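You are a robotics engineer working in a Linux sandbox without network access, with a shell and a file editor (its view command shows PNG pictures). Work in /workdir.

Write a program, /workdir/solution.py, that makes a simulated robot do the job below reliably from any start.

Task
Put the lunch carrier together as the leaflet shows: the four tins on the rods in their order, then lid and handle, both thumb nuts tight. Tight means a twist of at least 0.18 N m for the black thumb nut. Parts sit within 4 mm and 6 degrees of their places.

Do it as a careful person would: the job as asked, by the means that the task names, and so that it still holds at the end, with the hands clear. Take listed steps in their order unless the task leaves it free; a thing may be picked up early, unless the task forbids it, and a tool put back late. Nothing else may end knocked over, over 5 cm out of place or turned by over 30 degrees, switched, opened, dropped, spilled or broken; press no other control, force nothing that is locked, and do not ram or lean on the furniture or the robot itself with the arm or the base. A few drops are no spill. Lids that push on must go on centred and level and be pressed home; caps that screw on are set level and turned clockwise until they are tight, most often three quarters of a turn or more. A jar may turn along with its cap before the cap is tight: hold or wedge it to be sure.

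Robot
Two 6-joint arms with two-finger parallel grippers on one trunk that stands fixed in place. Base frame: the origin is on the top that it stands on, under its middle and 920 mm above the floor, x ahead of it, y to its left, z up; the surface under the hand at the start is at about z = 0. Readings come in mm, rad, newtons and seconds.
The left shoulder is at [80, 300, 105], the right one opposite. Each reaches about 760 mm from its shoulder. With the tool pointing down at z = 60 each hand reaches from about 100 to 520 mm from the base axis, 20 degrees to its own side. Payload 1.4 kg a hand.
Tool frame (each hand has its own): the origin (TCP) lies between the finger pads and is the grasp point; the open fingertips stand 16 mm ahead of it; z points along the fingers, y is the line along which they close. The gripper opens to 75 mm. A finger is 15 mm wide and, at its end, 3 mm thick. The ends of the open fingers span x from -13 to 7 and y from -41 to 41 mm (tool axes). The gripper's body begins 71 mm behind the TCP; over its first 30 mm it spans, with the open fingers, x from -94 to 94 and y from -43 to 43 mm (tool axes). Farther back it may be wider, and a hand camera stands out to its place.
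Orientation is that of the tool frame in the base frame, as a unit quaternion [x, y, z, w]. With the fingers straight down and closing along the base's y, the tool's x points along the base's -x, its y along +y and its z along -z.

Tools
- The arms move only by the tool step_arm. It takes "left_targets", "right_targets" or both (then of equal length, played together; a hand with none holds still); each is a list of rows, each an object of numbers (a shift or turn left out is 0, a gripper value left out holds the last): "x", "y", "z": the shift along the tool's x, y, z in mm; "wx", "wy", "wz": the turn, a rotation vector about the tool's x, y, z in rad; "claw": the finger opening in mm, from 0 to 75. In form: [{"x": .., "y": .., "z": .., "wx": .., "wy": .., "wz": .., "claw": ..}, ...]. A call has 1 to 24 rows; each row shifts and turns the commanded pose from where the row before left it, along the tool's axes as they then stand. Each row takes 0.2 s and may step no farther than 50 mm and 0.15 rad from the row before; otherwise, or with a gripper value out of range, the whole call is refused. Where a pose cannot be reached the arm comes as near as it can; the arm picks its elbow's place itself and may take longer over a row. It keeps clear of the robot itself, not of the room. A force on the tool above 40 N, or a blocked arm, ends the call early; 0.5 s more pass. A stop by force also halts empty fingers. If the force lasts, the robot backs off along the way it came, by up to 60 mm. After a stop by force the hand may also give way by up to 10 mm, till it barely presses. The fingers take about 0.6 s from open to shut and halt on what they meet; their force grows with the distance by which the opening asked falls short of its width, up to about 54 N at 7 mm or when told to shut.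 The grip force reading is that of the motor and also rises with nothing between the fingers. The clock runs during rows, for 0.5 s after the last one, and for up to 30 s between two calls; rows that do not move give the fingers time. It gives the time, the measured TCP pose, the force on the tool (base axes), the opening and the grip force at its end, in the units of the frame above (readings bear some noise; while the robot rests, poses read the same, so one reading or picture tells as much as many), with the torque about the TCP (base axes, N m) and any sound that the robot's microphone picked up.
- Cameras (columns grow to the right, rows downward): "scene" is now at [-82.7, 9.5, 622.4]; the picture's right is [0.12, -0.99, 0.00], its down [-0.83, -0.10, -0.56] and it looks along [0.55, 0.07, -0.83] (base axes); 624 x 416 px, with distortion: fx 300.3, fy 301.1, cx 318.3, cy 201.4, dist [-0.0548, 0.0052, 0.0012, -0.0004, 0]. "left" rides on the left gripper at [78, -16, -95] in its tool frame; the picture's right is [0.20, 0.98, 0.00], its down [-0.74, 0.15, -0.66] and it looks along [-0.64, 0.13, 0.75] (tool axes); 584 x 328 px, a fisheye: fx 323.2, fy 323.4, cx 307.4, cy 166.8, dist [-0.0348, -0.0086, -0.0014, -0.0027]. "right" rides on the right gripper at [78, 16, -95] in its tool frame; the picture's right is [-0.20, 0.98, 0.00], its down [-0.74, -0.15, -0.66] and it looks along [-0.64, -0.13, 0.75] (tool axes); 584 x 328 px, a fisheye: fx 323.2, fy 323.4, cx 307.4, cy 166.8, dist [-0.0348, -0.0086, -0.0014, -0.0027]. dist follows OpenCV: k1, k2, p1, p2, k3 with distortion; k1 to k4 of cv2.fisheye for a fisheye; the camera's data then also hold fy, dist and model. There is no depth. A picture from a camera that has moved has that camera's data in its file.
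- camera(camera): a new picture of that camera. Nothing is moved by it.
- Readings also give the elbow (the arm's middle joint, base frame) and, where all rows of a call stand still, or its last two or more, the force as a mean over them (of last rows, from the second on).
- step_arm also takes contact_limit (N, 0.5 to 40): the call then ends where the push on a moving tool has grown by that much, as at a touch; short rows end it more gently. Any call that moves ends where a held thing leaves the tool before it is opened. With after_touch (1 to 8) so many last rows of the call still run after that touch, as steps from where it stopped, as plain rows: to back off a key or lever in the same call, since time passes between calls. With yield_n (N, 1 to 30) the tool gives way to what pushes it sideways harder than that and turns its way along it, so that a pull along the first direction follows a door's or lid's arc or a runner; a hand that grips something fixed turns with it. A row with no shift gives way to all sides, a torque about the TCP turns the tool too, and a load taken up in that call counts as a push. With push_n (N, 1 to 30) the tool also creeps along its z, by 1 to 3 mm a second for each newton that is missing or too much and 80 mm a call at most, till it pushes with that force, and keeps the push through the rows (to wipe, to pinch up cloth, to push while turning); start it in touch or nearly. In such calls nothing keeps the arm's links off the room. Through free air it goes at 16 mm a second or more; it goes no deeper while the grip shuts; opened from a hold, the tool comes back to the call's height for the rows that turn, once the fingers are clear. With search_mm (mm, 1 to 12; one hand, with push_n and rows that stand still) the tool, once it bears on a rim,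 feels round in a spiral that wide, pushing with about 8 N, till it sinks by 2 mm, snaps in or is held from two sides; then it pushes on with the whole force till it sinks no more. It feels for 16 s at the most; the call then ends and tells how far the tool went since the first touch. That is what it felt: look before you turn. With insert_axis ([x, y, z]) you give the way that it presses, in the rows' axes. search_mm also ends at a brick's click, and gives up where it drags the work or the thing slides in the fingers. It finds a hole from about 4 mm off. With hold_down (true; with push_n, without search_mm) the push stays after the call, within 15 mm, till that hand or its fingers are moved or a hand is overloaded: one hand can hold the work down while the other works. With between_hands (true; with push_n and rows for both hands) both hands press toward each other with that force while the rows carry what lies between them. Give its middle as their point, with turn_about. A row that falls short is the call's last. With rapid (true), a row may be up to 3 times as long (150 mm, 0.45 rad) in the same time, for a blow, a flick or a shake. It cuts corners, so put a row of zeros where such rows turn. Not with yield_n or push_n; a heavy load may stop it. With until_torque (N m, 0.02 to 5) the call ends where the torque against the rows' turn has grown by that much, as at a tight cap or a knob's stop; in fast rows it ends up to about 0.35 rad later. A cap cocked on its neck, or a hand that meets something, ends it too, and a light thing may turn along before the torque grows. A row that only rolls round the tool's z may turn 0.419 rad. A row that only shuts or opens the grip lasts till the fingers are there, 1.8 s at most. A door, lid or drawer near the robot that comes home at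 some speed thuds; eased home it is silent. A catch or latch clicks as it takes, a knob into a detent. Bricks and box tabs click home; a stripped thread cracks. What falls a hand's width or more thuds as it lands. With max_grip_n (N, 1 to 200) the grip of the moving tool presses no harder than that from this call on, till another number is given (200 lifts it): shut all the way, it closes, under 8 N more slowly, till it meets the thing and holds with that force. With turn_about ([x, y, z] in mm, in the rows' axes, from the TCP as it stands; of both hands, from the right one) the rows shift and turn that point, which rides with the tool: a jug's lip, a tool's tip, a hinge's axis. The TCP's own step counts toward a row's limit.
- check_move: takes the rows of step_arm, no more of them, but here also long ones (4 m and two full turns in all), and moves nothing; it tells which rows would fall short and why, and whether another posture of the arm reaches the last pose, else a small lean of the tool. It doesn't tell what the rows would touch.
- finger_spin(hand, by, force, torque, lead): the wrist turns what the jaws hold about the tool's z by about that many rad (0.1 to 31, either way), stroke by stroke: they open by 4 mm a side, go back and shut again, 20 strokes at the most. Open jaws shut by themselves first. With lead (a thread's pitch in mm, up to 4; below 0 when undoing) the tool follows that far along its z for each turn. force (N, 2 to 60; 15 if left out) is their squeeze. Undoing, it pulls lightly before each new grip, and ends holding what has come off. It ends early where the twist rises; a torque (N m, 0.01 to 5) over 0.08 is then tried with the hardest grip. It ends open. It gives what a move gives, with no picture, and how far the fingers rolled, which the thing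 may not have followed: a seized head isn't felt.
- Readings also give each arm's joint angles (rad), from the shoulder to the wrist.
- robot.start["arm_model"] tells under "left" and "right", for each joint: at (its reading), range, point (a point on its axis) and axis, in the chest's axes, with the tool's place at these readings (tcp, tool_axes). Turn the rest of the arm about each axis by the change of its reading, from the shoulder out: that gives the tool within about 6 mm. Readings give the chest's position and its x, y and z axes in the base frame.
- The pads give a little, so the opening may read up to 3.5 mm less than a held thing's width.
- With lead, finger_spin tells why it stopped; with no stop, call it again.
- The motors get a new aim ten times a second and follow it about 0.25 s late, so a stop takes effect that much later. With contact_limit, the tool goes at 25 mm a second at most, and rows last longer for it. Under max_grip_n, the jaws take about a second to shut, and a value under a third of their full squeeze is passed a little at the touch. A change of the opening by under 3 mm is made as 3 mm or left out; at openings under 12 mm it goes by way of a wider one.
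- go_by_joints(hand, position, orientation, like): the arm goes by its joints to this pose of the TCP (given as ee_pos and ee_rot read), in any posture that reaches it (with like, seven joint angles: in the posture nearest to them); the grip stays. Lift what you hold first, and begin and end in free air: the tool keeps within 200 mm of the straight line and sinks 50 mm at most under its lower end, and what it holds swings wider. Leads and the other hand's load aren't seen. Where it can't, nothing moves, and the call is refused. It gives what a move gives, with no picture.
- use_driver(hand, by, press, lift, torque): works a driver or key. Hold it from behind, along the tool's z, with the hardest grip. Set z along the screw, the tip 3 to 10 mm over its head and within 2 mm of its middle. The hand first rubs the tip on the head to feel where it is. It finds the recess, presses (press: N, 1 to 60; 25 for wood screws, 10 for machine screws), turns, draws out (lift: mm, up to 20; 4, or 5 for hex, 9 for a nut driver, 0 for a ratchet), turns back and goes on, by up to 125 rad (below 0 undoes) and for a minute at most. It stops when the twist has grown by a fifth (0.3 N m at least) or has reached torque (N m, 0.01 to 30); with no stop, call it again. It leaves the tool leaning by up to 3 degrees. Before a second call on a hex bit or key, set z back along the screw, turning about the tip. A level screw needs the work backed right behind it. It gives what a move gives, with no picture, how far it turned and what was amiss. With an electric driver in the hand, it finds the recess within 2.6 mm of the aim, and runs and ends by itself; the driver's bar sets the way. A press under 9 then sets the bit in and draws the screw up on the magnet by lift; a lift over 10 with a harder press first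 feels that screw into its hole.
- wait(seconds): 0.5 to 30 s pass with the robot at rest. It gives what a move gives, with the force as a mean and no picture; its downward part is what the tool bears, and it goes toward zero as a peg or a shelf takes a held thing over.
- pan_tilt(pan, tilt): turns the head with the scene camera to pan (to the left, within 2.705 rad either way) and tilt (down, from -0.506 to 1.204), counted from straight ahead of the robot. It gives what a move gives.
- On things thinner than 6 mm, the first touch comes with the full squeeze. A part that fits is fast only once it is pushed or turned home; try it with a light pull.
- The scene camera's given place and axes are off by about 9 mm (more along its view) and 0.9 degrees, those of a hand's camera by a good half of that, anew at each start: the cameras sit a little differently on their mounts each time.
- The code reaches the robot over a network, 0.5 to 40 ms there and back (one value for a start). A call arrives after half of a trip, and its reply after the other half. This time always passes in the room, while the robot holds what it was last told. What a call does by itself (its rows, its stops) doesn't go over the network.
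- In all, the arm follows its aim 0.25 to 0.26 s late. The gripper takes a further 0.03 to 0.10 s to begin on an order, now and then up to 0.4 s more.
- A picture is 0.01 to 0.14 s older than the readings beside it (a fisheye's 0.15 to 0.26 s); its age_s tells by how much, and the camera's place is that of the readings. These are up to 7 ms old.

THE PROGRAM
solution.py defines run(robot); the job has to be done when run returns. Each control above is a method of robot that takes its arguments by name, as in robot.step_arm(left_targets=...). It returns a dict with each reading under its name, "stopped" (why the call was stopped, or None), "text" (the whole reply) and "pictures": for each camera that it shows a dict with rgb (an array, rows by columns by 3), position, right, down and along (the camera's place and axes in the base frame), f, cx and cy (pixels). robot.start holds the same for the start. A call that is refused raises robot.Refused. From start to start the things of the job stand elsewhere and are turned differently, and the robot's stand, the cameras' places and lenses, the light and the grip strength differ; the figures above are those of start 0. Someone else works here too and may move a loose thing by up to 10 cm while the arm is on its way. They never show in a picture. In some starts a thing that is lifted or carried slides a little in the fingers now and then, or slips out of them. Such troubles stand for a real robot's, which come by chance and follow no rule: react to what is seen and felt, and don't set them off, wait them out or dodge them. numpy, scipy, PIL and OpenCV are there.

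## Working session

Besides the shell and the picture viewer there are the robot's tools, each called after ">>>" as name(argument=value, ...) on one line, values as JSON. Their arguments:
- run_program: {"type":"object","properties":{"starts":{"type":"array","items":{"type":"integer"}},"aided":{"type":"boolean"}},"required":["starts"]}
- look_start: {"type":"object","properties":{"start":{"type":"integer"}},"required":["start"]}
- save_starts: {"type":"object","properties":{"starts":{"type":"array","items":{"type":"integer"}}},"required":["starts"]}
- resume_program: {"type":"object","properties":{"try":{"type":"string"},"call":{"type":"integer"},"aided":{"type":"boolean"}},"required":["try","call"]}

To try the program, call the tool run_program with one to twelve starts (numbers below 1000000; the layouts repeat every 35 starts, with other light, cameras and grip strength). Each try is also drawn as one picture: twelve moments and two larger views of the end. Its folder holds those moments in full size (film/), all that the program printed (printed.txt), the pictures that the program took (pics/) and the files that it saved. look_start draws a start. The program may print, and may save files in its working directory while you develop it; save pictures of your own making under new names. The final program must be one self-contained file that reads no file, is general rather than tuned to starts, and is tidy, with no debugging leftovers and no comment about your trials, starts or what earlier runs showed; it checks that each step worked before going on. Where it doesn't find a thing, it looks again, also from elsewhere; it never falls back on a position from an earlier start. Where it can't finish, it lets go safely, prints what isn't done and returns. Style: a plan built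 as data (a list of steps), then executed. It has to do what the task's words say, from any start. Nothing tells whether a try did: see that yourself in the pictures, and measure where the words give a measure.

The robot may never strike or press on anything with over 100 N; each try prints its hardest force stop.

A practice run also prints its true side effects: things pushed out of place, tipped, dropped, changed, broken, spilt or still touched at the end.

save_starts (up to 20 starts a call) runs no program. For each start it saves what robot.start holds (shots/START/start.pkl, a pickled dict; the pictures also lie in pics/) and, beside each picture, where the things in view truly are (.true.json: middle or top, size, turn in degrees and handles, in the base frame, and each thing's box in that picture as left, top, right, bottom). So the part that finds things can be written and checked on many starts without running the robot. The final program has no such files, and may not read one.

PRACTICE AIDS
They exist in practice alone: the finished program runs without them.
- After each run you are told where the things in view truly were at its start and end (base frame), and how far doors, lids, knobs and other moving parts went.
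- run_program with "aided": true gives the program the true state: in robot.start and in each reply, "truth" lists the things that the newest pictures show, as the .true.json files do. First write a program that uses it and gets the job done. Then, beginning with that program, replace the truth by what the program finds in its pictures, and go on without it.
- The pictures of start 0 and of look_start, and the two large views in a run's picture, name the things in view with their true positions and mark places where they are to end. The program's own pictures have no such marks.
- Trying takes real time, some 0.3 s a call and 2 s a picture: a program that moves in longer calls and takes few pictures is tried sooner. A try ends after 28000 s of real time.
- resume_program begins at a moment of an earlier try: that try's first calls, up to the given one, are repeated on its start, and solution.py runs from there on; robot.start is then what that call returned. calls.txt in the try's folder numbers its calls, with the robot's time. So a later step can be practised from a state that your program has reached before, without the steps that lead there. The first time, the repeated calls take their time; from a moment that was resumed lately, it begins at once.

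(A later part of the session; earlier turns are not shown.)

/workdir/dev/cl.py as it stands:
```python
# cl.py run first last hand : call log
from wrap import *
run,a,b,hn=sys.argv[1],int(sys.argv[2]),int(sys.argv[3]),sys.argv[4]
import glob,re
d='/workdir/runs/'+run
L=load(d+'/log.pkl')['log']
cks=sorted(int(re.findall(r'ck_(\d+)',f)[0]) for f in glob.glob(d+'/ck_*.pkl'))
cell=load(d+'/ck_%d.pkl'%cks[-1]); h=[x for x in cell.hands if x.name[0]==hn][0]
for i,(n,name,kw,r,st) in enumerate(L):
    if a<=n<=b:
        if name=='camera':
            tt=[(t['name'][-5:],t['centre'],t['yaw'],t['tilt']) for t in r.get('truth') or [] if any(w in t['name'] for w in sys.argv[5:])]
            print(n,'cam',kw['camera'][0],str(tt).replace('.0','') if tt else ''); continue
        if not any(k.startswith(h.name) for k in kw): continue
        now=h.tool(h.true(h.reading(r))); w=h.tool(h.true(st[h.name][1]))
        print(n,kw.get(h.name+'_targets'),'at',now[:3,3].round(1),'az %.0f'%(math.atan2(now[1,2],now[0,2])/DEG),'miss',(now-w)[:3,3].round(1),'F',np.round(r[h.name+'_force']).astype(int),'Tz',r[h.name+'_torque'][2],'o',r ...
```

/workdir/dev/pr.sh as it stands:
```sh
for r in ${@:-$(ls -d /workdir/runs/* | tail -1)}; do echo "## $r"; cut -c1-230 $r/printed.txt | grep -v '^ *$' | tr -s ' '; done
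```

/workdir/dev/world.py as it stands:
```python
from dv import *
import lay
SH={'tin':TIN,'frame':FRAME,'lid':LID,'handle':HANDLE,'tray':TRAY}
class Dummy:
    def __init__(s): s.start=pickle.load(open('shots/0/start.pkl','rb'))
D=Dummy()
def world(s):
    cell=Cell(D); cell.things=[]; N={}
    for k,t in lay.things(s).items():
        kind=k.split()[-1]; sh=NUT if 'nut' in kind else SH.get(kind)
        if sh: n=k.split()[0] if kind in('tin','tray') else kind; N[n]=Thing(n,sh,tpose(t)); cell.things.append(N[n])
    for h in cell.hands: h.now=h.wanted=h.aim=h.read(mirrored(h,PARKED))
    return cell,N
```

View /workdir/dev/m1.png

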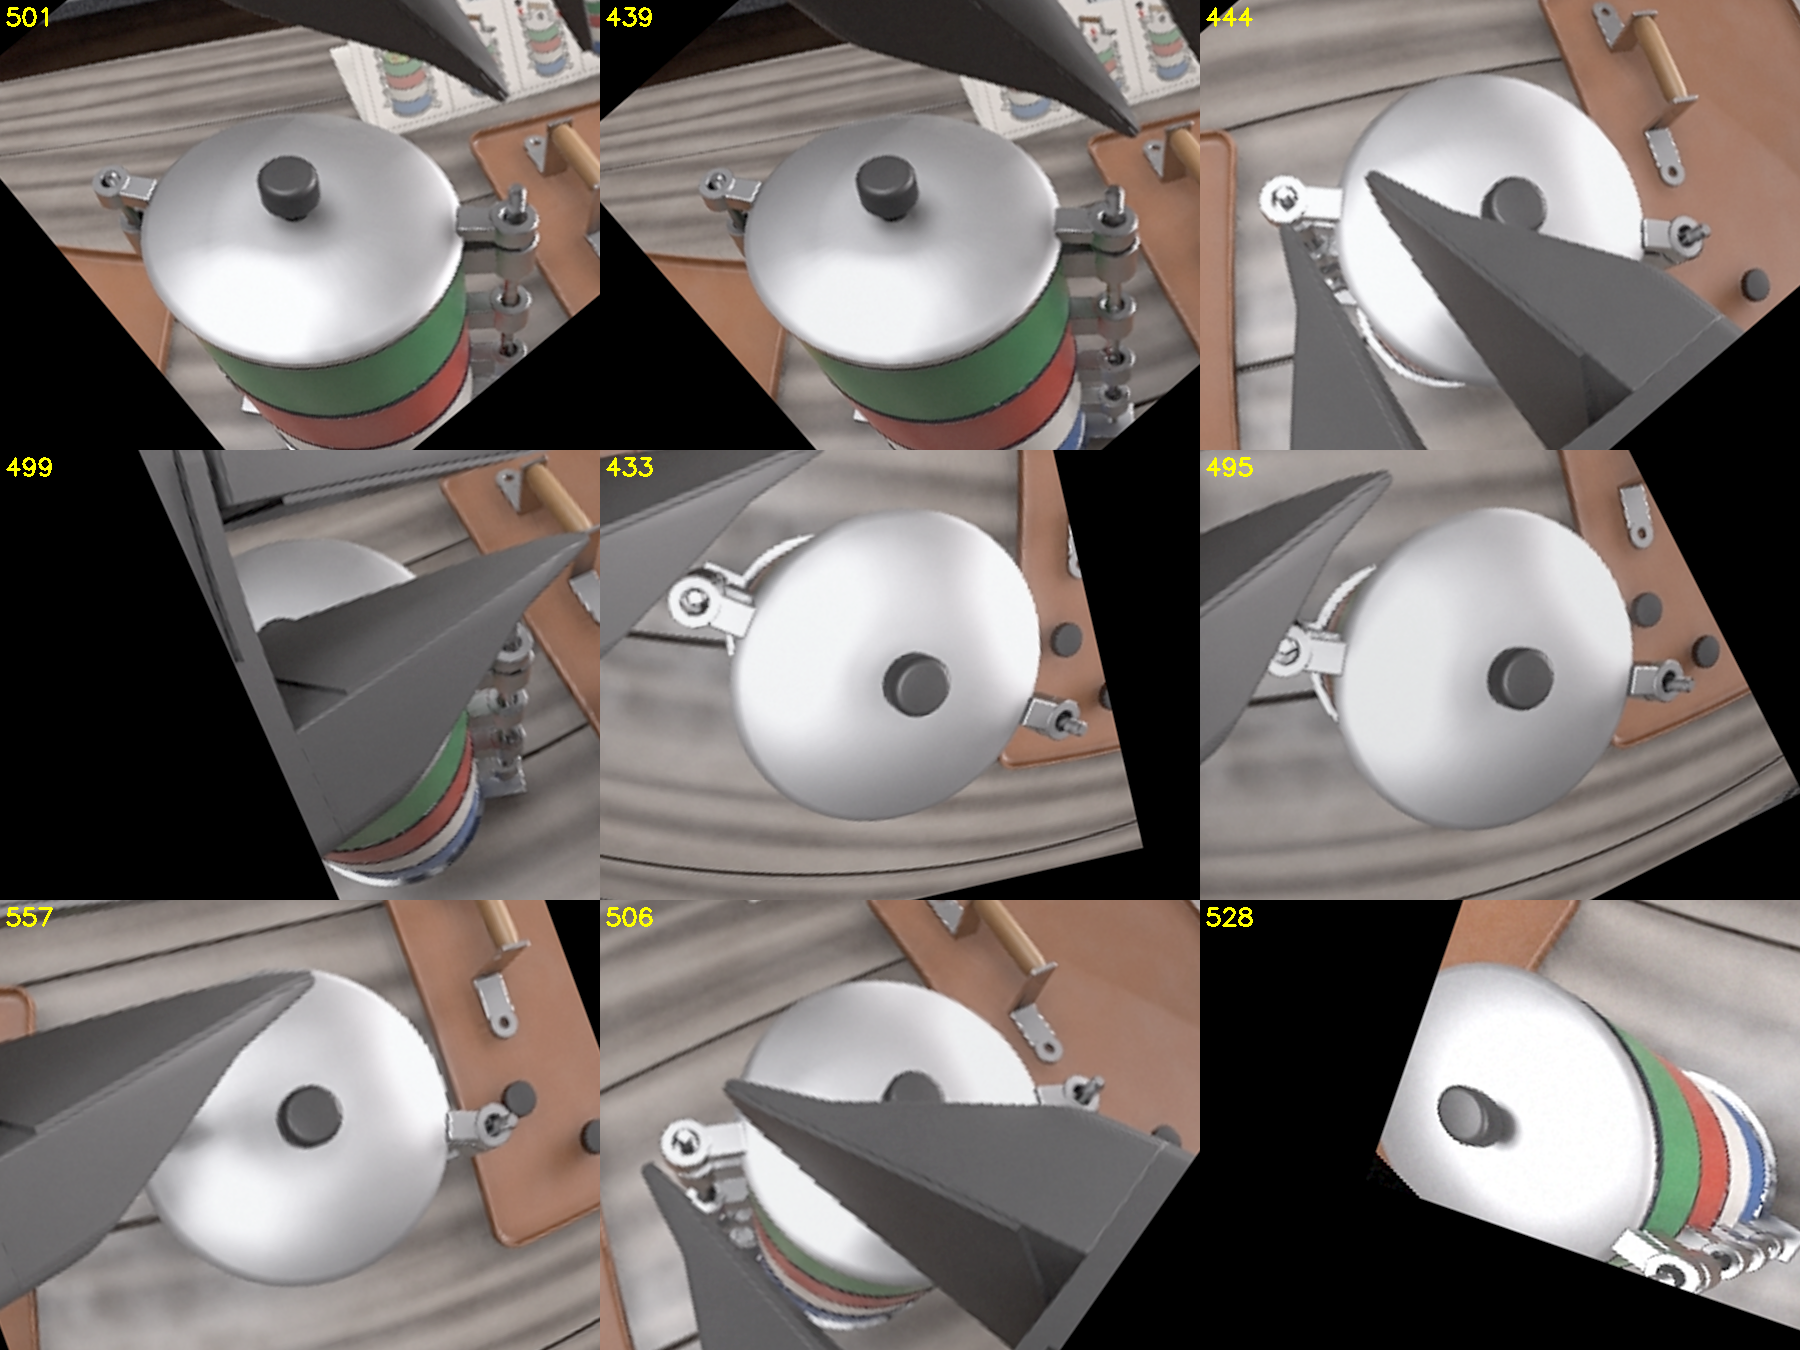

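```bash
cd /workdir && export OMP_NUM_THREADS=1 && bash dev/pr.sh runs/025_start24 | grep -n "green\|Could\|check\|While" | head -50; grep -l "don't hold" runs/02*/printed.txt | while read f; do echo $f; grep "don't hold" $f | head -3; done
```

```text
3:== checkpoint 64 find the parts t=138 real=397 cpu=67 mem=414
5:== checkpoint 64 stand the frame within reach of both hands t=138 real=398 cpu=67 mem=414
17:== checkpoint 123 put the blue tin on the rods t=290 real=595 cpu=84 mem=611
33:== checkpoint 210 put the white tin on the rods t=487 real=855 cpu=116 mem=624
45:== checkpoint 264 put the red tin on the rods t=604 real=999 cpu=139 mem=625
46: fit#25 [266] green tin (424.0 337.8 5.0 yaw 90.60 tilt 0.35) moved [-0.3 -0.2 -0.6] [1.4 0.9 0.3] sup 0.62 0.71 0.65 
47: fit#26 [269] green tin (424.3 337.1 5.4 yaw 90.60 tilt 0.38) moved [ 0.1 -0. -0. ] [ 0.1 -0.6 0.1] sup 0.58 0.68 0.62 
49:Could not put the green tin on the rods: the left arm stopped on its way: stopped in row 5 (left hand): the held thing left the tool; the commanded pose is now the measured one
50:While putting back: the fingers don't hold the green tin
52: fit#28 [342] green tin (478.4 331.8 6.5 yaw 87.96 tilt 0.00) moved [-0. -0. 1.3] [ 3.4 -0. 0.7] sup 0.13 0.11 0.12 NO 
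59: fit#35 [342] green tin (427.9 106.1 146.7 yaw 90.38 tilt 0.00) moved [-0. 0. -1.8] [ 0.8 -0.2 -1.9] sup 0.22 0.22 0.22 NO 
61: fit#37 [404] green tin (476.4 334.8 7.8 yaw 80.96 tilt 0.00) moved [-0. -0. -5.7] [1.3 3. 2. ] sup 0.13 0.14 0.13 NO 
68: fit#44 [407] green tin (418.5 274.3 3.0 yaw 80.52 tilt 0.22) moved [-0.1 0.2 3. ] [ 3. -4.4 -1.3] sup 0.29 0.39 0.32 
69: fit#45 [410] green tin (420.1 273.7 2.7 yaw 80.15 tilt 0.85) moved [-0.4 0.5 -0.4] [ 1.7 -0.4 -0.3] sup 0.24 0.47 0.31 
70: fit#46 [427] green tin (425.5 98.8 243.2 yaw 87.64 tilt 4.64) moved [-4.9 -0.8 -5.1] [-0. -9.8 8.8] sup 0.38 0.22 0.33 NO [-6.1 -5.2 43.2 -5.1 6.9 56.2]
72:Could not put the green tin on the rods: the green tin and the rods are not where they should be
73: fit#47 [445] green tin (435.7 261.9 0.2 yaw 77.94 tilt 0.39) moved [-0.2 0.3 -2.1] [ 15.7 -11.2 -3.6] sup 0.30 0.47 0.35 NO 
74: fit#48 [447] green tin (423.9 266.3 4.2 yaw 73.78 tilt 0.72) moved [-0.5 0.5 -6.2] [ 4. -6.9 0.4] sup 0.30 0.38 0.32 NO 
75:While putting back: the green tin is not where it was put
77: fit#50 [515] green tin (423.0 266.6 5.5 yaw 72.14 tilt 0.00) moved [-0. 0. -7.9] [ 3.1 -6.6 1.7] sup 0.50 0.34 0.44 
84: fit#57 [515] green tin (426.6 104.9 149.0 yaw 90.30 tilt 0.00) moved [ 0. 0. -1.8] [-0.4 -1.4 0.4] sup 0.21 0.22 0.21 NO 
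86: fit#59 [577] green tin (424.4 267.9 5.4 yaw 72.18 tilt 0.00) moved [-0. 0. -7.8] [ 4.5 -5.3 1.6] sup 0.49 0.32 0.42 
93: fit#66 [577] green tin (427.6 105.2 147.7 yaw 83.46 tilt 0.00) moved [-0. 0. -8.7] [ 0.3 -1.6 -0.9] sup 0.23 0.22 0.23 NO 
95: fit#68 [639] green tin (422.7 267.0 6.4 yaw 71.23 tilt 0.00) moved [-0. 0. -8.8] [ 2.8 -6.1 2.5] sup 0.53 0.36 0.46 
102: fit#75 [639] green tin (427.4 105.7 148.2 yaw 90.56 tilt 0.00) moved [ 0. -0. -1.6] [ 0.4 0. -0.4] sup 0.21 0.19 0.21 NO 
103:Could not put the green tin on the rods: not found: green tin
105: fit#77 [701] green tin (423.2 266.8 5.7 yaw 72.20 tilt 0.00) moved [-0. 0. -7.8] [ 3.3 -6.3 1.9] sup 0.51 0.34 0.44 
112: fit#84 [701] green tin (426.9 105.5 148.6 yaw 90.60 tilt 0.00) moved [-0. -0. -1.5] [-0. -0.7 0. ] sup 0.22 0.21 0.22 NO 
114: fit#86 [763] green tin (422.6 267.8 7.2 yaw 70.92 tilt 0.00) moved [-0. 0. -9.1] [ 2.7 -5.4 3.4] sup 0.51 0.31 0.44 
121: fit#93 [763] green tin (429.1 106.0 146.3 yaw 86.64 tilt 0.00) moved [-0. -0. -5.6] [ 2.4 -0.7 -2.3] sup 0.22 0.23 0.22 NO 
123: fit#95 [825] green tin (421.8 266.3 5.4 yaw 72.31 tilt 0.00) moved [-0. 0. -7.7] [ 1.8 -6.8 1.6] sup 0.53 0.33 0.45 
130: fit#102 [825] green tin (428.3 103.5 147.9 yaw 91.16 tilt 0.00) moved [ 0. 0. -0.8] [ 1.3 -3.1 -0.7] sup 0.20 0.23 0.21 NO 
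131:Could not put the green tin on the rods: not found: green tin
132:== checkpoint 825 put the green tin on the rods t=1983 real=2313 cpu=420 mem=719
runs/023_start1/printed.txt
Could not put the lid on the rods: the fingers don't hold the lid
runs/023_start4/printed.txt
Could not put the white tin on the rods: the fingers don't hold the white tin
runs/024_start17/printed.txt
Could not put the green tin on the rods: the fingers don't hold the green tin
runs/024_start20/printed.txt
Could not put the red tin on the rods: the fingers don't hold the red tin
runs/024_start6/printed.txt
While putting back: the fingers don't hold the green tin
runs/025_start24/printed.txt
While putting back: the fingers don't hold the green tin
runs/025_start33/printed.txt
Could not put the lid on the rods: the fingers don't hold the lid
runs/025_start55/printed.txt
Could not put the handle on the rods: the fingers don't hold the handle
```

```bash
cd /workdir && export OMP_NUM_THREADS=1 && python3 dev/cl.py 025_start24 264 285 l green; for r in 024_start17 024_start6 025_start33 025_start55 023_start4; do echo == $r; bash dev/pr.sh runs/$r | grep -B3 -A1 "don't hold" | cut -c1-170; done; python3 dev/crop.py 025_start24 280 345 424 270 30 260 6
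```

```text
264 cam l [('d tin', [429, 336, 30], -89, 0)]
265 19 at [357.5 318.4 103.3] az -44 miss [ 1.4 -0.2  0.9] F [-1  0  3] Tz 0.07 o 22.0 
266 cam l [('d tin', [429, 336, 30], -89, 0)]
267 8 at [369.6 308.3  82.4] az -45 miss [-0.2  0.1  0.5] F [0 2 2] Tz -0.07 o 22.0 
268 2 at [370.  308.   81.8] az -44 miss [ 0.2 -0.2 -0. ] F [-1  1  0] Tz -0.02 o 22.0 
269 cam l [('d tin', [429, 336, 30], -89, 0)]
270 8 at [382.9 294.   62.3] az -44 miss [ 0.2 -0.4  0.9] F [0 1 2] Tz -0.09 o 22.0 
271 2 at [382.6 294.3  61. ] az -44 miss [-0.1 -0.1 -0.4] F [0 0 3] Tz -0.05 o 22.0 
272 2 at [383.5 294.2  61.3] az -44 miss [ 0.8 -0.3 -0.1] F [1 0 3] Tz -0.01 o 3.6 
273 8 at [390.9 295.5 111.7] az -42 miss [7.5 1.3 5.4] F [ 0  0 -6] Tz -0.02 o 3.6 
274 24 at [414.9 290.5 168.3] az -45 miss [  27.7  227.  -123.8] F [ 0  0 -1] Tz 0.01 o 0.0 stopped in row 5 (left hand): 
275 2 at [425.7 291.7 179.3] az -42 miss [10.7  1.2 11. ] F [3 2 1] Tz 0.06 o 0.0 
276 1 at [427.  292.2 180.5] az -42 miss [1.3 0.5 1.2] F [-4 -1 -4] Tz -0.02 o 0.0 
277 2 at [426.9 291.7 180.5] az -42 miss [1.2 0.  1.2] F [-3 -1 -2] Tz -0.02 o 14.0 
278 9 at [396.5 317.5 217.6] az -43 miss [-0.9  0.  -1.2] F [ 1 -2 -3] Tz 0.11 o 14.0 
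279 24 at [208.1 472.7 298. ] az 50 miss [ 0.4 -0.4 -0. ] F [ 0 -2 -5] Tz -0.12 o 14.0 
280 3 at [207.3 472.6 298.4] az 50 miss [-0.3 -0.5  0.4] F [ 0  0 -2] Tz -0.03 o 14.0 
281 21 at [297.3 245.9 291.9] az -47 miss [-0.2  0.3 -0.3] F [-1  0 -1] Tz 0.0 o 20.0 
282 cam l [('d tin', [418, 275, 36], -104, 7)]
283 18 at [455.  360.5 286.9] az 33 miss [ 0.2 -0.1  0.3] F [-3  2 -2] Tz -0.06 o 20.0 
284 cam l [('d tin', [418, 275, 36], -104, 7)]
285 15 at [422.6 159.3 284.8] az -59 miss [-0.  -0.5 -0.1] F [-2  1 -2] Tz 0.09 o 20.0 
== 024_start17
 fit#104 [765] green tin (360.6 373.9 5.3 yaw 83.40 tilt 0.10) moved [ 0. -0.1 -0.3] [0.7 0.4 0.9] sup 0.64 0.55 0.61 
 fit#105 [768] green tin (360.8 373.3 5.4 yaw 83.50 tilt 0.17) moved [-0.1 -0. 0.1] [ 0.2 -0.6 -0.1] sup 0.64 0.51 0.59 
 [775] ['stopped in row 5 (left hand): the held thing left the tool; the commanded pose is now the measured one']
Could not put the green tin on the rods: the fingers don't hold the green tin
 fit#106 [841] red tin (383.4 144.0 100.2 yaw -77.18 tilt 0.23) moved [0. 0. 0.2] [-0.4 -0.1 -0.9] sup 0.63 0.61 0.62 
== 024_start6
 fit#52 [436] green tin (386.2 364.7 5.1 yaw 77.31 tilt 0.37) moved [ 0. -0. -0.1] [ 0.3 -0.7 -0. ] sup 0.53 0.53 0.53 
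 [444] ['stopped in row 1 (left hand): the held thing left the tool; the commanded pose is now the measured one']
Could not put the green tin on the rods: the left arm stopped on its way: stopped in row 1 (left hand): the held thing left the tool; the commanded pose is now the measur
While putting back: the fingers don't hold the green tin
 fit#53 [513] red tin (388.3 84.2 100.0 yaw -90.28 tilt 0.30) moved [0. 0. 0.1] [-0.9 -2. -1.3] sup 0.68 0.55 0.63 
== 025_start33
 fit#65 [551] lid (156.8 75.8 1.0 yaw 179.97 tilt 0.01) moved [-0.5 -0.2 -0.2] [-0.1 -0.8 -0.4] sup 0.67 0.53 0.61 
 fit#66 [554] lid (157.1 75.3 0.8 yaw -179.89 tilt 0.43) moved [-0.3 -0.1 0.1] [ 0.3 -0.3 -0.2] sup 0.68 0.59 0.64 
 [558] ['stopped in row 8 (left hand): the held thing left the tool; the commanded pose is now the measured one']
Could not put the lid on the rods: the fingers don't hold the lid
 fit#67 [625] green tin (387.2 104.2 146.9 yaw 100.49 tilt 0.36) moved [0. 0. 0.6] [-0.3 -0.1 -1.2] sup 0.68 0.58 0.64 
== 025_start55
 fit#108 [818] handle (368.8 49.3 4.4 yaw 3.96 tilt 0.32) moved [0.2 0.2 1.1] [0.7 2.1 0.1] sup 0.69 0.71 0.70 
 fit#109 [821] handle (368.3 49.3 4.5 yaw 3.79 tilt 0.57) moved [ 0.1 0.1 -0.2] [-0.4 -0.1 0.1] sup 0.79 0.72 0.74 
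 [827] ['stopped in row 7 (left hand): the held thing left the tool; the commanded pose is now the measured one']
Could not put the handle on the rods: the fingers don't hold the handle
 fit#110 [894] lid (386.5 231.0 195.1 yaw 81.12 tilt 0.39) moved [ 0. -0. 0.5] [-0.4 -1.9 -0.6] sup 0.71 0.54 0.64 
== 023_start4
 fit#37 [308] white tin (188.3 124.2 1.1 yaw -11.17 tilt 0.67) moved [ 0.2 0.6 -9.3] [ 0. -3.8 0.2] sup 0.59 0.65 
 fit#38 [311] white tin (188.4 123.8 1.3 yaw -10.75 tilt 0.44) moved [0. 0.2 0.4] [ 0.2 -0.3 0.3] sup 0.57 0.61 
 [315] ['stopped in row 6 (left hand): the held thing left the tool; the commanded pose is now the measured one']
Could not put the white tin on the rods: the fingers don't hold the white tin
 fit#39 [381] blue tin (360.0 117.7 6.3 yaw 118.95 tilt 0.27) moved [-0. 0. -0.1] [-0.7 1.3 -2.4] sup 0.65 0.58 
```

View /workdir/dev/m1.png

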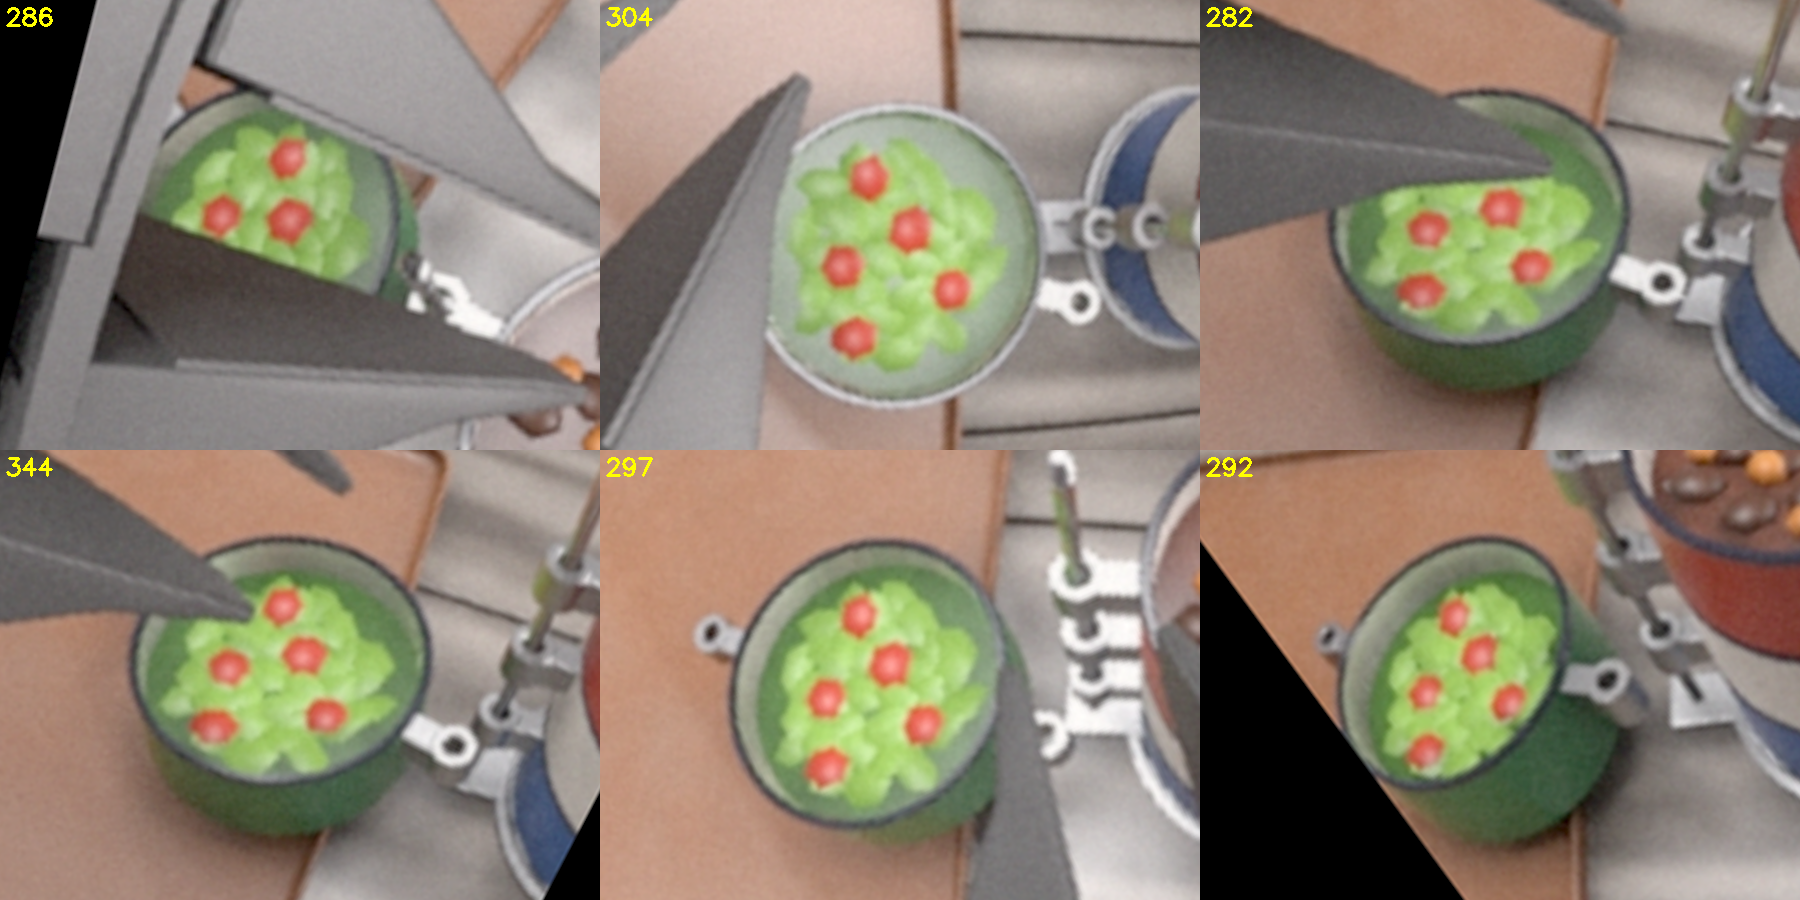

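```bash
cd /workdir && export OMP_NUM_THREADS=1 && bash dev/pr.sh runs/025_start1 | grep "Could\|check\|While\|nut\|frame" | cut -c1-190 | awk 'NR<14 || /nut|Could/' | head -60; cat dev/top.py | head -30; cat dev/dry.py | head -60
```

```text
== checkpoint 65 find the parts t=143 real=379 cpu=65 mem=432
Done: stand the frame within reach of both hands
== checkpoint 65 stand the frame within reach of both hands t=143 real=383 cpu=67 mem=432
 fit#2 [91] frame (367.7 203.6 1.5 yaw 95.17 tilt 0.00) moved [-0. -0. 0.] [ 0.4 -0.6 0.8] sup 0.63 0.64 0.64 
 fit#3 [99] frame (367.9 204.1 2.1 yaw 94.93 tilt 0.00) moved [-0. -0. -0.2] [0.2 0.5 0.6] sup 0.54 0.64 0.61 
 fit#4 [110] frame (368.7 204.4 1.6 yaw 94.53 tilt 0.00) moved [ 0. -0. -0.4] [ 0.8 0.3 -0.5] sup 0.61 0.67 0.64 
== checkpoint 124 put the blue tin on the rods t=334 real=654 cpu=138 mem=639
 fit#9 [148] frame (367.3 204.2 2.3 yaw 95.05 tilt 0.00) moved [0. 0. 0.5] [-1.3 -0.2 0.7] sup 0.58 0.59 0.58 
 fit#10 [159] frame (367.1 204.4 2.2 yaw 95.24 tilt 0.00) moved [-0. 0. 0.2] [-0.2 0.2 -0.1] sup 0.56 0.66 0.63 
 fit#11 [172] frame (367.6 204.7 1.5 yaw 94.98 tilt 0.00) moved [ 0. 0. -0.3] [ 0.5 0.2 -0.7] sup 0.55 0.67 0.62 
== checkpoint 185 put the white tin on the rods t=458 real=803 cpu=152 mem=640
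 fit#16 [209] frame (367.7 204.7 2.4 yaw 95.05 tilt 0.00) moved [0. 0. 0.1] [0.1 0. 0.9] sup 0.47 0.69 0.65 
 fit#17 [218] frame (368.4 204.1 2.7 yaw 94.93 tilt 0.00) moved [ 0. 0. -0.1] [ 0.7 -0.6 0.3] sup 0.49 0.65 0.62 
Could not put the handle on the rods: no clear way for the left arm
 fit#45 [456] first nut (300.6 40.3 4.3 yaw -0.00 tilt 0.00) moved [-0. 0. -0.] [0. 0.1 0.3] sup 0.81 0.77 0.81 
 fit#46 [456] second nut (251.5 -18.0 4.1 yaw -0.00 tilt 0.00) moved [-0. 0. -0.] [0.2 0.3 0.3] sup 0.82 0.74 0.81 
 fit#56 [513] first nut (302.7 38.0 4.6 yaw 0.00 tilt 0.10) moved [0.1 0. 0. ] [ 2.1 -2.3 0.4] sup 0.51 0.66 0.55 
 fit#57 [517] first nut (302.8 39.2 4.7 yaw 0.03 tilt 0.36) moved [0.2 0.1 0. ] [ 0.1 1.2 -0. ] sup 0.52 0.70 0.56 
 fit#58 [533] first nut (360.8 284.0 237.9 yaw -0.13 tilt 1.05) moved [-0.2 -1.2 0. ] [ 0.9 -0.1 -2.4] sup 0.49 0.68 0.57 [ 0.7 0.6 12.7]
 fit#59 [542] first nut (360.4 283.1 231.7 yaw -0.30 tilt 0.44) moved [ 0.5 0.1 -0. ] [-0.6 0.3 0.5] sup 0.47 0.57 0.51 [-0.7 -0.5 6. ]
Done: start the left nut
== checkpoint 552 start the left nut t=1240 real=1730 cpu=299 mem=642
 fit#60 [555] second nut (250.4 -17.7 3.7 yaw -0.00 tilt 0.08) moved [0.1 0. 0. ] [-1.1 0.3 -0.4] sup 0.57 0.65 0.59 
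 fit#61 [558] second nut (249.7 -17.1 3.5 yaw -0.02 tilt 0.31) moved [ 0.2 -0. -0. ] [-0.7 0.6 -0.1] sup 0.60 0.54 0.59 
 fit#62 [574] second nut (369.5 123.4 242.7 yaw 65.60 tilt 0.46) moved [-0.4 0.1 0. ] [-1. -1.6 1.1] sup 0.53 0.52 0.52 [-0.2 4.3 17.4]
 fit#63 [581] second nut (373.8 126.2 229.9 yaw 65.41 tilt 1.78) moved [1.4 1. 0. ] [ 0.3 2.2 -0.8] sup 0.48 0.62 0.54 [1.6 2. 5.3]
 fit#64 [599] second nut (376.8 123.8 230.3 yaw 65.04 tilt 2.24) moved [-1.3 -1.6 0. ] [0.1 0.6 1. ] sup 0.56 0.57 0.57 [-0.9 -1.3 4.6]
 fit#65 [619] second nut (375.8 125.2 231.4 yaw 64.86 tilt 2.27) moved [2.3 0. 0. ] [ 1. -0.6 -1.4] sup 0.52 0.58 0.55 [-0.4 -0.6 6.2]
Could not start the right nut: the right arm can't reach there
Could not start the right nut: the right arm can't reach there
Could not start the right nut: the right arm can't reach there
Could not start the right nut: the right arm can't reach there
== checkpoint 635 start the right nut t=1404 real=1945 cpu=318 mem=642
Could not let go: the right arm can't reach there
Could not let go: the right arm can't reach there
Could not let go: the right arm can't reach there
Could not let go: the right arm can't reach there
from dry import *
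def draw(cell,ways=()):
    im=np.full((520,700,3),255,np.uint8); P=lambda p:(int(350-(p[1]-100)*0.6),int(500-p[0]*0.75*0.8))
    for t in cell.things+FIXTURES[:3]:
        for s in t.shape.solids:
            p=carry(t.pose,s.points); h=cv2.convexHull(np.array([P(q) for q in p])); cv2.polylines(im,[h],True,(200,0,0) if t.shape is FRAME else (0,0,0) if t.shape is not TRAY else (170,170,170),1)
    for k,w in enumerate(ways):
        a,b=carry(w,eyelets(0)); cv2.line(im,P(a),P(b),(0,0,255) if k else (0,160,0),2); cv2.circle(im,P(w[:3,3]),int(66*.6),(0,0,255) if k else (0,160,0),1)
    return im[80:]
ims=[]
for s in map(int,sys.argv[1:]):
    cell,N=world(s); cell.frame=N['frame']
    for h in cell.hands: h.claw=h.opening=20; snap(cell,h)
    st,r=best_stand(cell); print(s,st[:2,3],yaw_of(st)/DEG,r/DEG); ws=[st]
    lib.look_again=lambda cell:[park(cell,h) for h in cell.hands]+[ws.append(cell.frame.pose),print('  ',cell.frame.pose[:2,3].round(),round(yaw_of(cell.frame.pose)/DEG))]
    f0=cell.frame.pose
    try: set_up_frame(cell)
    except Trouble as e: print(e)
    cell.frame.pose=f0
    ims.append(draw(cell,ws))
while len(ims)%2: ims.append(ims[0]*0)
cv2.imwrite('/tmp/top.png',np.vstack([np.hstack(ims[i:i+2]) for i in range(0,len(ims),2)]))
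# kinematic dry run over the layouts
import os,time,traceback
from world import *
import lib
NAMES=dict(blue='blue tin',white='white tin',red='red tin',green='green tin')
W={TIN:4,LID:20,HANDLE:19,NUT:26,FRAME:5.5}
class Stat: rows=0; calls=0; pics=0; log=[]
def call(self,rows,**o):
    Stat.calls+=1; Stat.rows+=len(list(rows.values())[0])
    for h in self.hands:
        h.now=h.wanted
        h.opening=h.claw if h.claw>0 else (W[h.held.shape] if h.held else h.opening)
        if h.held: h.held.pose=h.where()@inverse(h.grip)
    return dict(stopped=None,text='')
def snap(self,hand):
    Stat.pics+=1
    hand.last_shot=Shot(hand,{e:(e.now,e.opening) for e in self.hands},D.start['pictures'][hand.name]); return hand.last_shot
def bf(shots,loose,things,*a):
    for t in loose: t.support=(1,1); t.seen=1
    return True
def sd(cell,hand,pose):
    cell.slide(hand,shift(z=-2)@pose@hand.grip,GENTLE); hand.held.pose=pose; lib.let_go(cell,hand)
def ct(cell,hand,side,places,first,width,aside):
    Stat.log.append('w%d'%(width/DEG+.5))
    at=lambda gap,az=first: on_rod(cell.frame.pose,side,ROD_TOP+gap,az)@hand.grip
    cell.slide(hand,at(-3),3); cell.drive({hand:hand.solve(at(-3,first-np.linspace(0,width,12)))},10); return True
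pa=lib.put_aside; pk=lib.take
def put(cell,hand,place): Stat.log.append('aside'); pa(cell,hand,place)
def tk(cell,hand,thing,grip):
    Stat.log.append(thing.name[:2]+':'+hand.name[0]); ch=lib.check_hold; lib.check_hold=lambda h:None; pk(cell,hand,thing,grip); lib.check_hold=ch; hand.opening=W[thing.shape]
Cell.call=call; Cell.snap=snap; lib.best_fit=bf; lib.set_down=sd; lib.catch_thread=ct; lib.put_aside=put; lib.take=tk; Hand.learn=lambda s,x:None
lib.look_again=lambda cell:[park(cell,h) for h in cell.hands]
r0=Room.route
def route(self,a,b,ch):
    t=time.time(); w,m=r0(self,a,b,ch)
    if m<17 or time.time()-t>8: Stat.log.append('[m%d %ds %s]'%(m,time.time()-t,traceback.extract_stack()[-3].name))
    return w,m
Room.route=route
def dry(s):
    cell,N=world(s); Stat.rows=Stat.calls=Stat.pics=0; Stat.log=[]; t0=time.time()
    for t in cell.things: t.name=NAMES.get(t.name,t.name)
    cell.frame=N['frame']
    for h in cell.hands: h.claw=h.opening=20; snap(cell,h)
    try:
        Stat.log.append('R%d'%round(nut_room(cell,cell.frame.pose)/DEG)); set_up_frame(cell); Stat.log.append('R%d y%d'%(round(nut_room(cell,cell.frame.pose)/DEG),yaw_of(cell.frame.pose)/DEG%180))
        if os.environ.get('ONLY'): raise Trouble('')
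        for n,z in (('blue tin',6),('white tin',53),('red tin',100),('green tin',147),('lid',194.5),('handle',208.5)): put_on_rods(cell,n); cell.follow_frame()
        for side in(-1,1): start_nut(cell,side)
        T=go_to_nuts(cell); Stat.log+=['%s t%d %d'%(t.hand.name[0],t.tilt/DEG+.5,round(t.first/DEG)) for t in T]+['W%d'%(T[0].width/DEG+.5)]
    except Trouble as e: Stat.log.append('FAIL '+str(e)+' '+'>'.join(f.name for f in traceback.extract_tb(e.__traceback__)[1:]))
    print(s,cell.frame.pose[:2,3].round().astype(int),' '.join(Stat.log),'| %ds robot %d pics %ds cpu'%(Stat.rows*.2+Stat.calls*.5,Stat.pics,time.time()-t0),flush=True)
if __name__=='__main__':
    for s in sys.argv[1:]: dry(int(s))
```

```bash
cd /workdir && export OMP_NUM_THREADS=1 && python3 dev/cl.py 025_start1 560 635 r nut | cut -c1-150; python3 dev/top.py 1 20 19 29
```

```text
560 2 at [249.1 -23.4  22.9] az 90 miss [ 0.1  0.2 -0.3] F [2 1 2] Tz 0.04 o 44.4 
561 2 at [249.  -23.2  22.5] az 90 miss [-0.   0.4 -0.7] F [1 0 4] Tz 0.03 o 26.0 
562 8 at [247.3 -24.3  65.9] az 90 miss [-1.7 -1.1 -1.7] F [ 0  0 -3] Tz 0.08 o 26.0 
563 23 at [369.8 117.9 263.6] az 66 miss [-0.2 -1.   2.9] F [ 0 -2  1] Tz -0.09 o 26.0 
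564 2 at [369.2 117.6 260.4] az 66 miss [-0.9 -1.2 -0.4] F [2 1 3] Tz -0.08 o 26.0 
567 cam l [('b nut', [352, 282, 228], 90, 0), ('b nut', [362, 122, 250], 66, 0)]
569 cam l [('b nut', [352, 282, 228], 90, 0), ('b nut', [362, 122, 250], 66, 0)]
573 cam l [('b nut', [352, 282, 228], 90, 0), ('b nut', [361, 122, 250], 66, 0)]
574 cam r [('b nut', [352, 282, 228], 90, 0), ('b nut', [361, 122, 250], 66, 0)]
575 5 at [371.9 119.9 248.8] az 65 miss [-0.2  0.1 -1.4] F [7 8 6] Tz -0.09 o 26.0 
576 cam l [('b nut', [352, 282, 228], 90, 0), ('b nut', [364, 125, 237], 66, 0)]
578 cam l [('b nut', [352, 282, 228], 90, 0), ('b nut', [364, 124, 237], 66, 0)]
580 cam l [('b nut', [352, 282, 228], 90, 0), ('b nut', [364, 124, 238], 66, 0)]
581 cam r [('b nut', [352, 282, 228], 90, 0), ('b nut', [364, 124, 238], 66, 0)]
582 4 at [374.2 118.2 247.6] az 64 miss [ 0.5 -0.8  0.6] F [0 0 1] Tz -0.02 o 26.0 
583 2 at [373.9 119.1 248. ] az 63 miss [0.2 0.1 1.1] F [-4 -5 -5] Tz 0.09 o 26.0 
584 5 at [375.5 121.5 241.5] az 63 miss [1.8 2.6 3.1] F [5 5 7] Tz 0.04 o 26.0 
585 15 at [372.2 122.9 240.9] az 39 miss [0.8 2.4 4. ] F [2 2 6] Tz 0.08 o 26.0 
586 7 at [370.9 121.5 245.1] az 39 miss [-1.3 -1.4 -3.8] F [ 0  0 -1] Tz 0.08 o 26.0 
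587 5 at [370.9 121.4 254.7] az 38 miss [-0.  -0.1  0.5] F [-5 -9 -6] Tz 0.09 o 26.0 
588 12 at [373.  119.7 256. ] az 64 miss [-0.7  0.7  0.6] F [-5 -4 -4] Tz -0.07 o 26.0 
589 3 at [374.3 119.7 248.4] az 64 miss [-0.7  0.7 -2. ] F [8 8 6] Tz -0.03 o 26.0 
590 2 at [376.8 118.3 250.2] az 63 miss [ 1.7 -0.7 -0.2] F [-1 -1 -2] Tz 0.02 o 26.0 
591 2 at [373.8 117.7 246.5] az 64 miss [-1.3 -1.3 -4. ] F [6 8 6] Tz -0.1 o 26.0 
592 2 at [375.8 119.  253.1] az 63 miss [0.7 0.  2.7] F [-4 -3 -3] Tz 0.02 o 26.0 
593 2 at [375.2 118.5 249.2] az 64 miss [ 0.1 -0.5 -1.2] F [4 3 4] Tz 0.04 o 26.0 
594 cam l [('b nut', [352, 282, 228], 90, 0), ('b nut', [367, 122, 238], 66, 2)]
596 cam l [('b nut', [352, 282, 228], 90, 0), ('b nut', [367, 122, 236], 66, 2)]
598 cam l [('b nut', [352, 282, 228], 90, 0), ('b nut', [367, 121, 237], 66, 2)]
599 cam r [('b nut', [352, 282, 228], 90, 0), ('b nut', [367, 121, 237], 66, 2)]
600 5 at [374.9 118.8 247.9] az 66 miss [-0.   1.1  1.1] F [8 8 5] Tz 0.02 o 26.0 
601 2 at [373.7 117.4 246.5] az 66 miss [-1.2 -0.3 -0.3] F [7 8 6] Tz -0.04 o 26.0 
602 2 at [375. 118. 250.] az 66 miss [0.1 0.3 3.2] F [-3 -4 -4] Tz -0.07 o 26.0 
603 2 at [375.1 117.2 244.6] az 65 miss [ 0.1 -0.5 -2.2] F [5 5 4] Tz 0.09 o 26.0 
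604 2 at [374.3 117.8 248.2] az 66 miss [-0.6  0.1  1.4] F [-6 -6 -7] Tz -0.09 o 26.0 
605 2 at [374.9 117.4 246.6] az 65 miss [-0.  -0.3 -0.1] F [2 2 3] Tz -0.11 o 26.0 
606 5 at [376.1 119.1 241.7] az 65 miss [1.2 1.4 3.4] F [6 6 7] Tz -0.14 o 26.0 
607 15 at [373.7 121.2 240.5] az 41 miss [1.5 2.1 3.7] F [-6 -9 -4] Tz 0.11 o 26.0 
608 7 at [373.6 122.  247.8] az 42 miss [-0.1  0.8 -0.7] F [3 2 2] Tz 0.04 o 26.0 
609 6 at [373.3 122.6 258. ] az 42 miss [-0.3  0.5  1.1] F [-6 -8 -7] Tz 0.01 o 26.0 
610 12 at [375.1 117.8 256.2] az 65 miss [0.2 0.1 0.9] F [-4 -3 -2] Tz -0.1 o 26.0 
611 4 at [373.6 118.7 249. ] az 65 miss [ 1.1  0.1 -1.3] F [6 6 4] Tz 0.08 o 26.0 
612 2 at [373.1 119.3 249.5] az 65 miss [ 0.6  0.7 -0.8] F [ 2  0 -3] Tz 0.06 o 26.0 
613 cam l [('b nut', [352, 282, 228], 90, 0), ('b nut', [367, 122, 238], 65, 1)]
616 cam l [('b nut', [352, 282, 228], 90, 0), ('b nut', [367, 122, 239], 65, 0)]
618 cam l [('b nut', [352, 282, 228], 90, 0), ('b nut', [366, 122, 239], 65, 0)]
619 cam r [('b nut', [352, 282, 228], 90, 0), ('b nut', [366, 122, 239], 65, 0)]
620 5 at [372.  120.2 250.5] az 65 miss [ 0.7 -0.8  2.6] F [ 0 -1  1] Tz -0.03 o 26.0 
621 2 at [370.5 120.5 247. ] az 65 miss [-0.7 -0.5 -0.9] F [2 2 2] Tz 0.03 o 26.0 
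622 2 at [370.3 120.4 246.3] az 64 miss [-0.9 -0.5 -1.7] F [2 2 3] Tz 0.12 o 26.0 
623 2 at [370.3 121.1 248.2] az 65 miss [-0.9  0.2  0.3] F [-3 -4 -2] Tz -0.06 o 26.0 
624 2 at [372.2 122.2 249.6] az 64 miss [0.9 1.2 1.6] F [-5 -6 -5] Tz -0.02 o 26.0 
625 2 at [371.5 122.9 248.2] az 65 miss [0.3 2.  0.2] F [2 1 0] Tz -0.09 o 26.0 
626 2 at [372.  120.6 245.8] az 64 miss [ 0.8 -0.3 -2.1] F [7 8 6] Tz -0.01 o 26.0 
627 2 at [371.  121.  246.2] az 65 miss [-0.2  0.  -1.7] F [6 8 5] Tz -0.05 o 26.0 
628 2 at [371.1 120.7 247.3] az 65 miss [-0.2 -0.3 -0.7] F [-2 -3 -5] Tz 0.1 o 26.0 
629 5 at [371.4 120.7 242.5] az 64 miss [ 0.2 -0.3  3. ] F [6 6 7] Tz 0.04 o 26.0 
630 15 at [369.  122.9 241.6] az 40 miss [-0.2  0.2  3.6] F [-6 -8 -7] Tz 0.12 o 26.0 
631 7 at [367.3 122.2 252.1] az 40 miss [-1.7 -0.7  2.5] F [-5 -7 -5] Tz 0.03 o 26.0 
1 [344. 202.] 100.0 45.0
20 [344. 223.] 85.0 35.0
   [273. 192.] 143
   [350. 223.] 89
19 [344. 209.] 100.0 40.0
   [298. 183.] 139
   [346. 209.] 101
29 [366. 160.] 100.0 60.00000000000001
```

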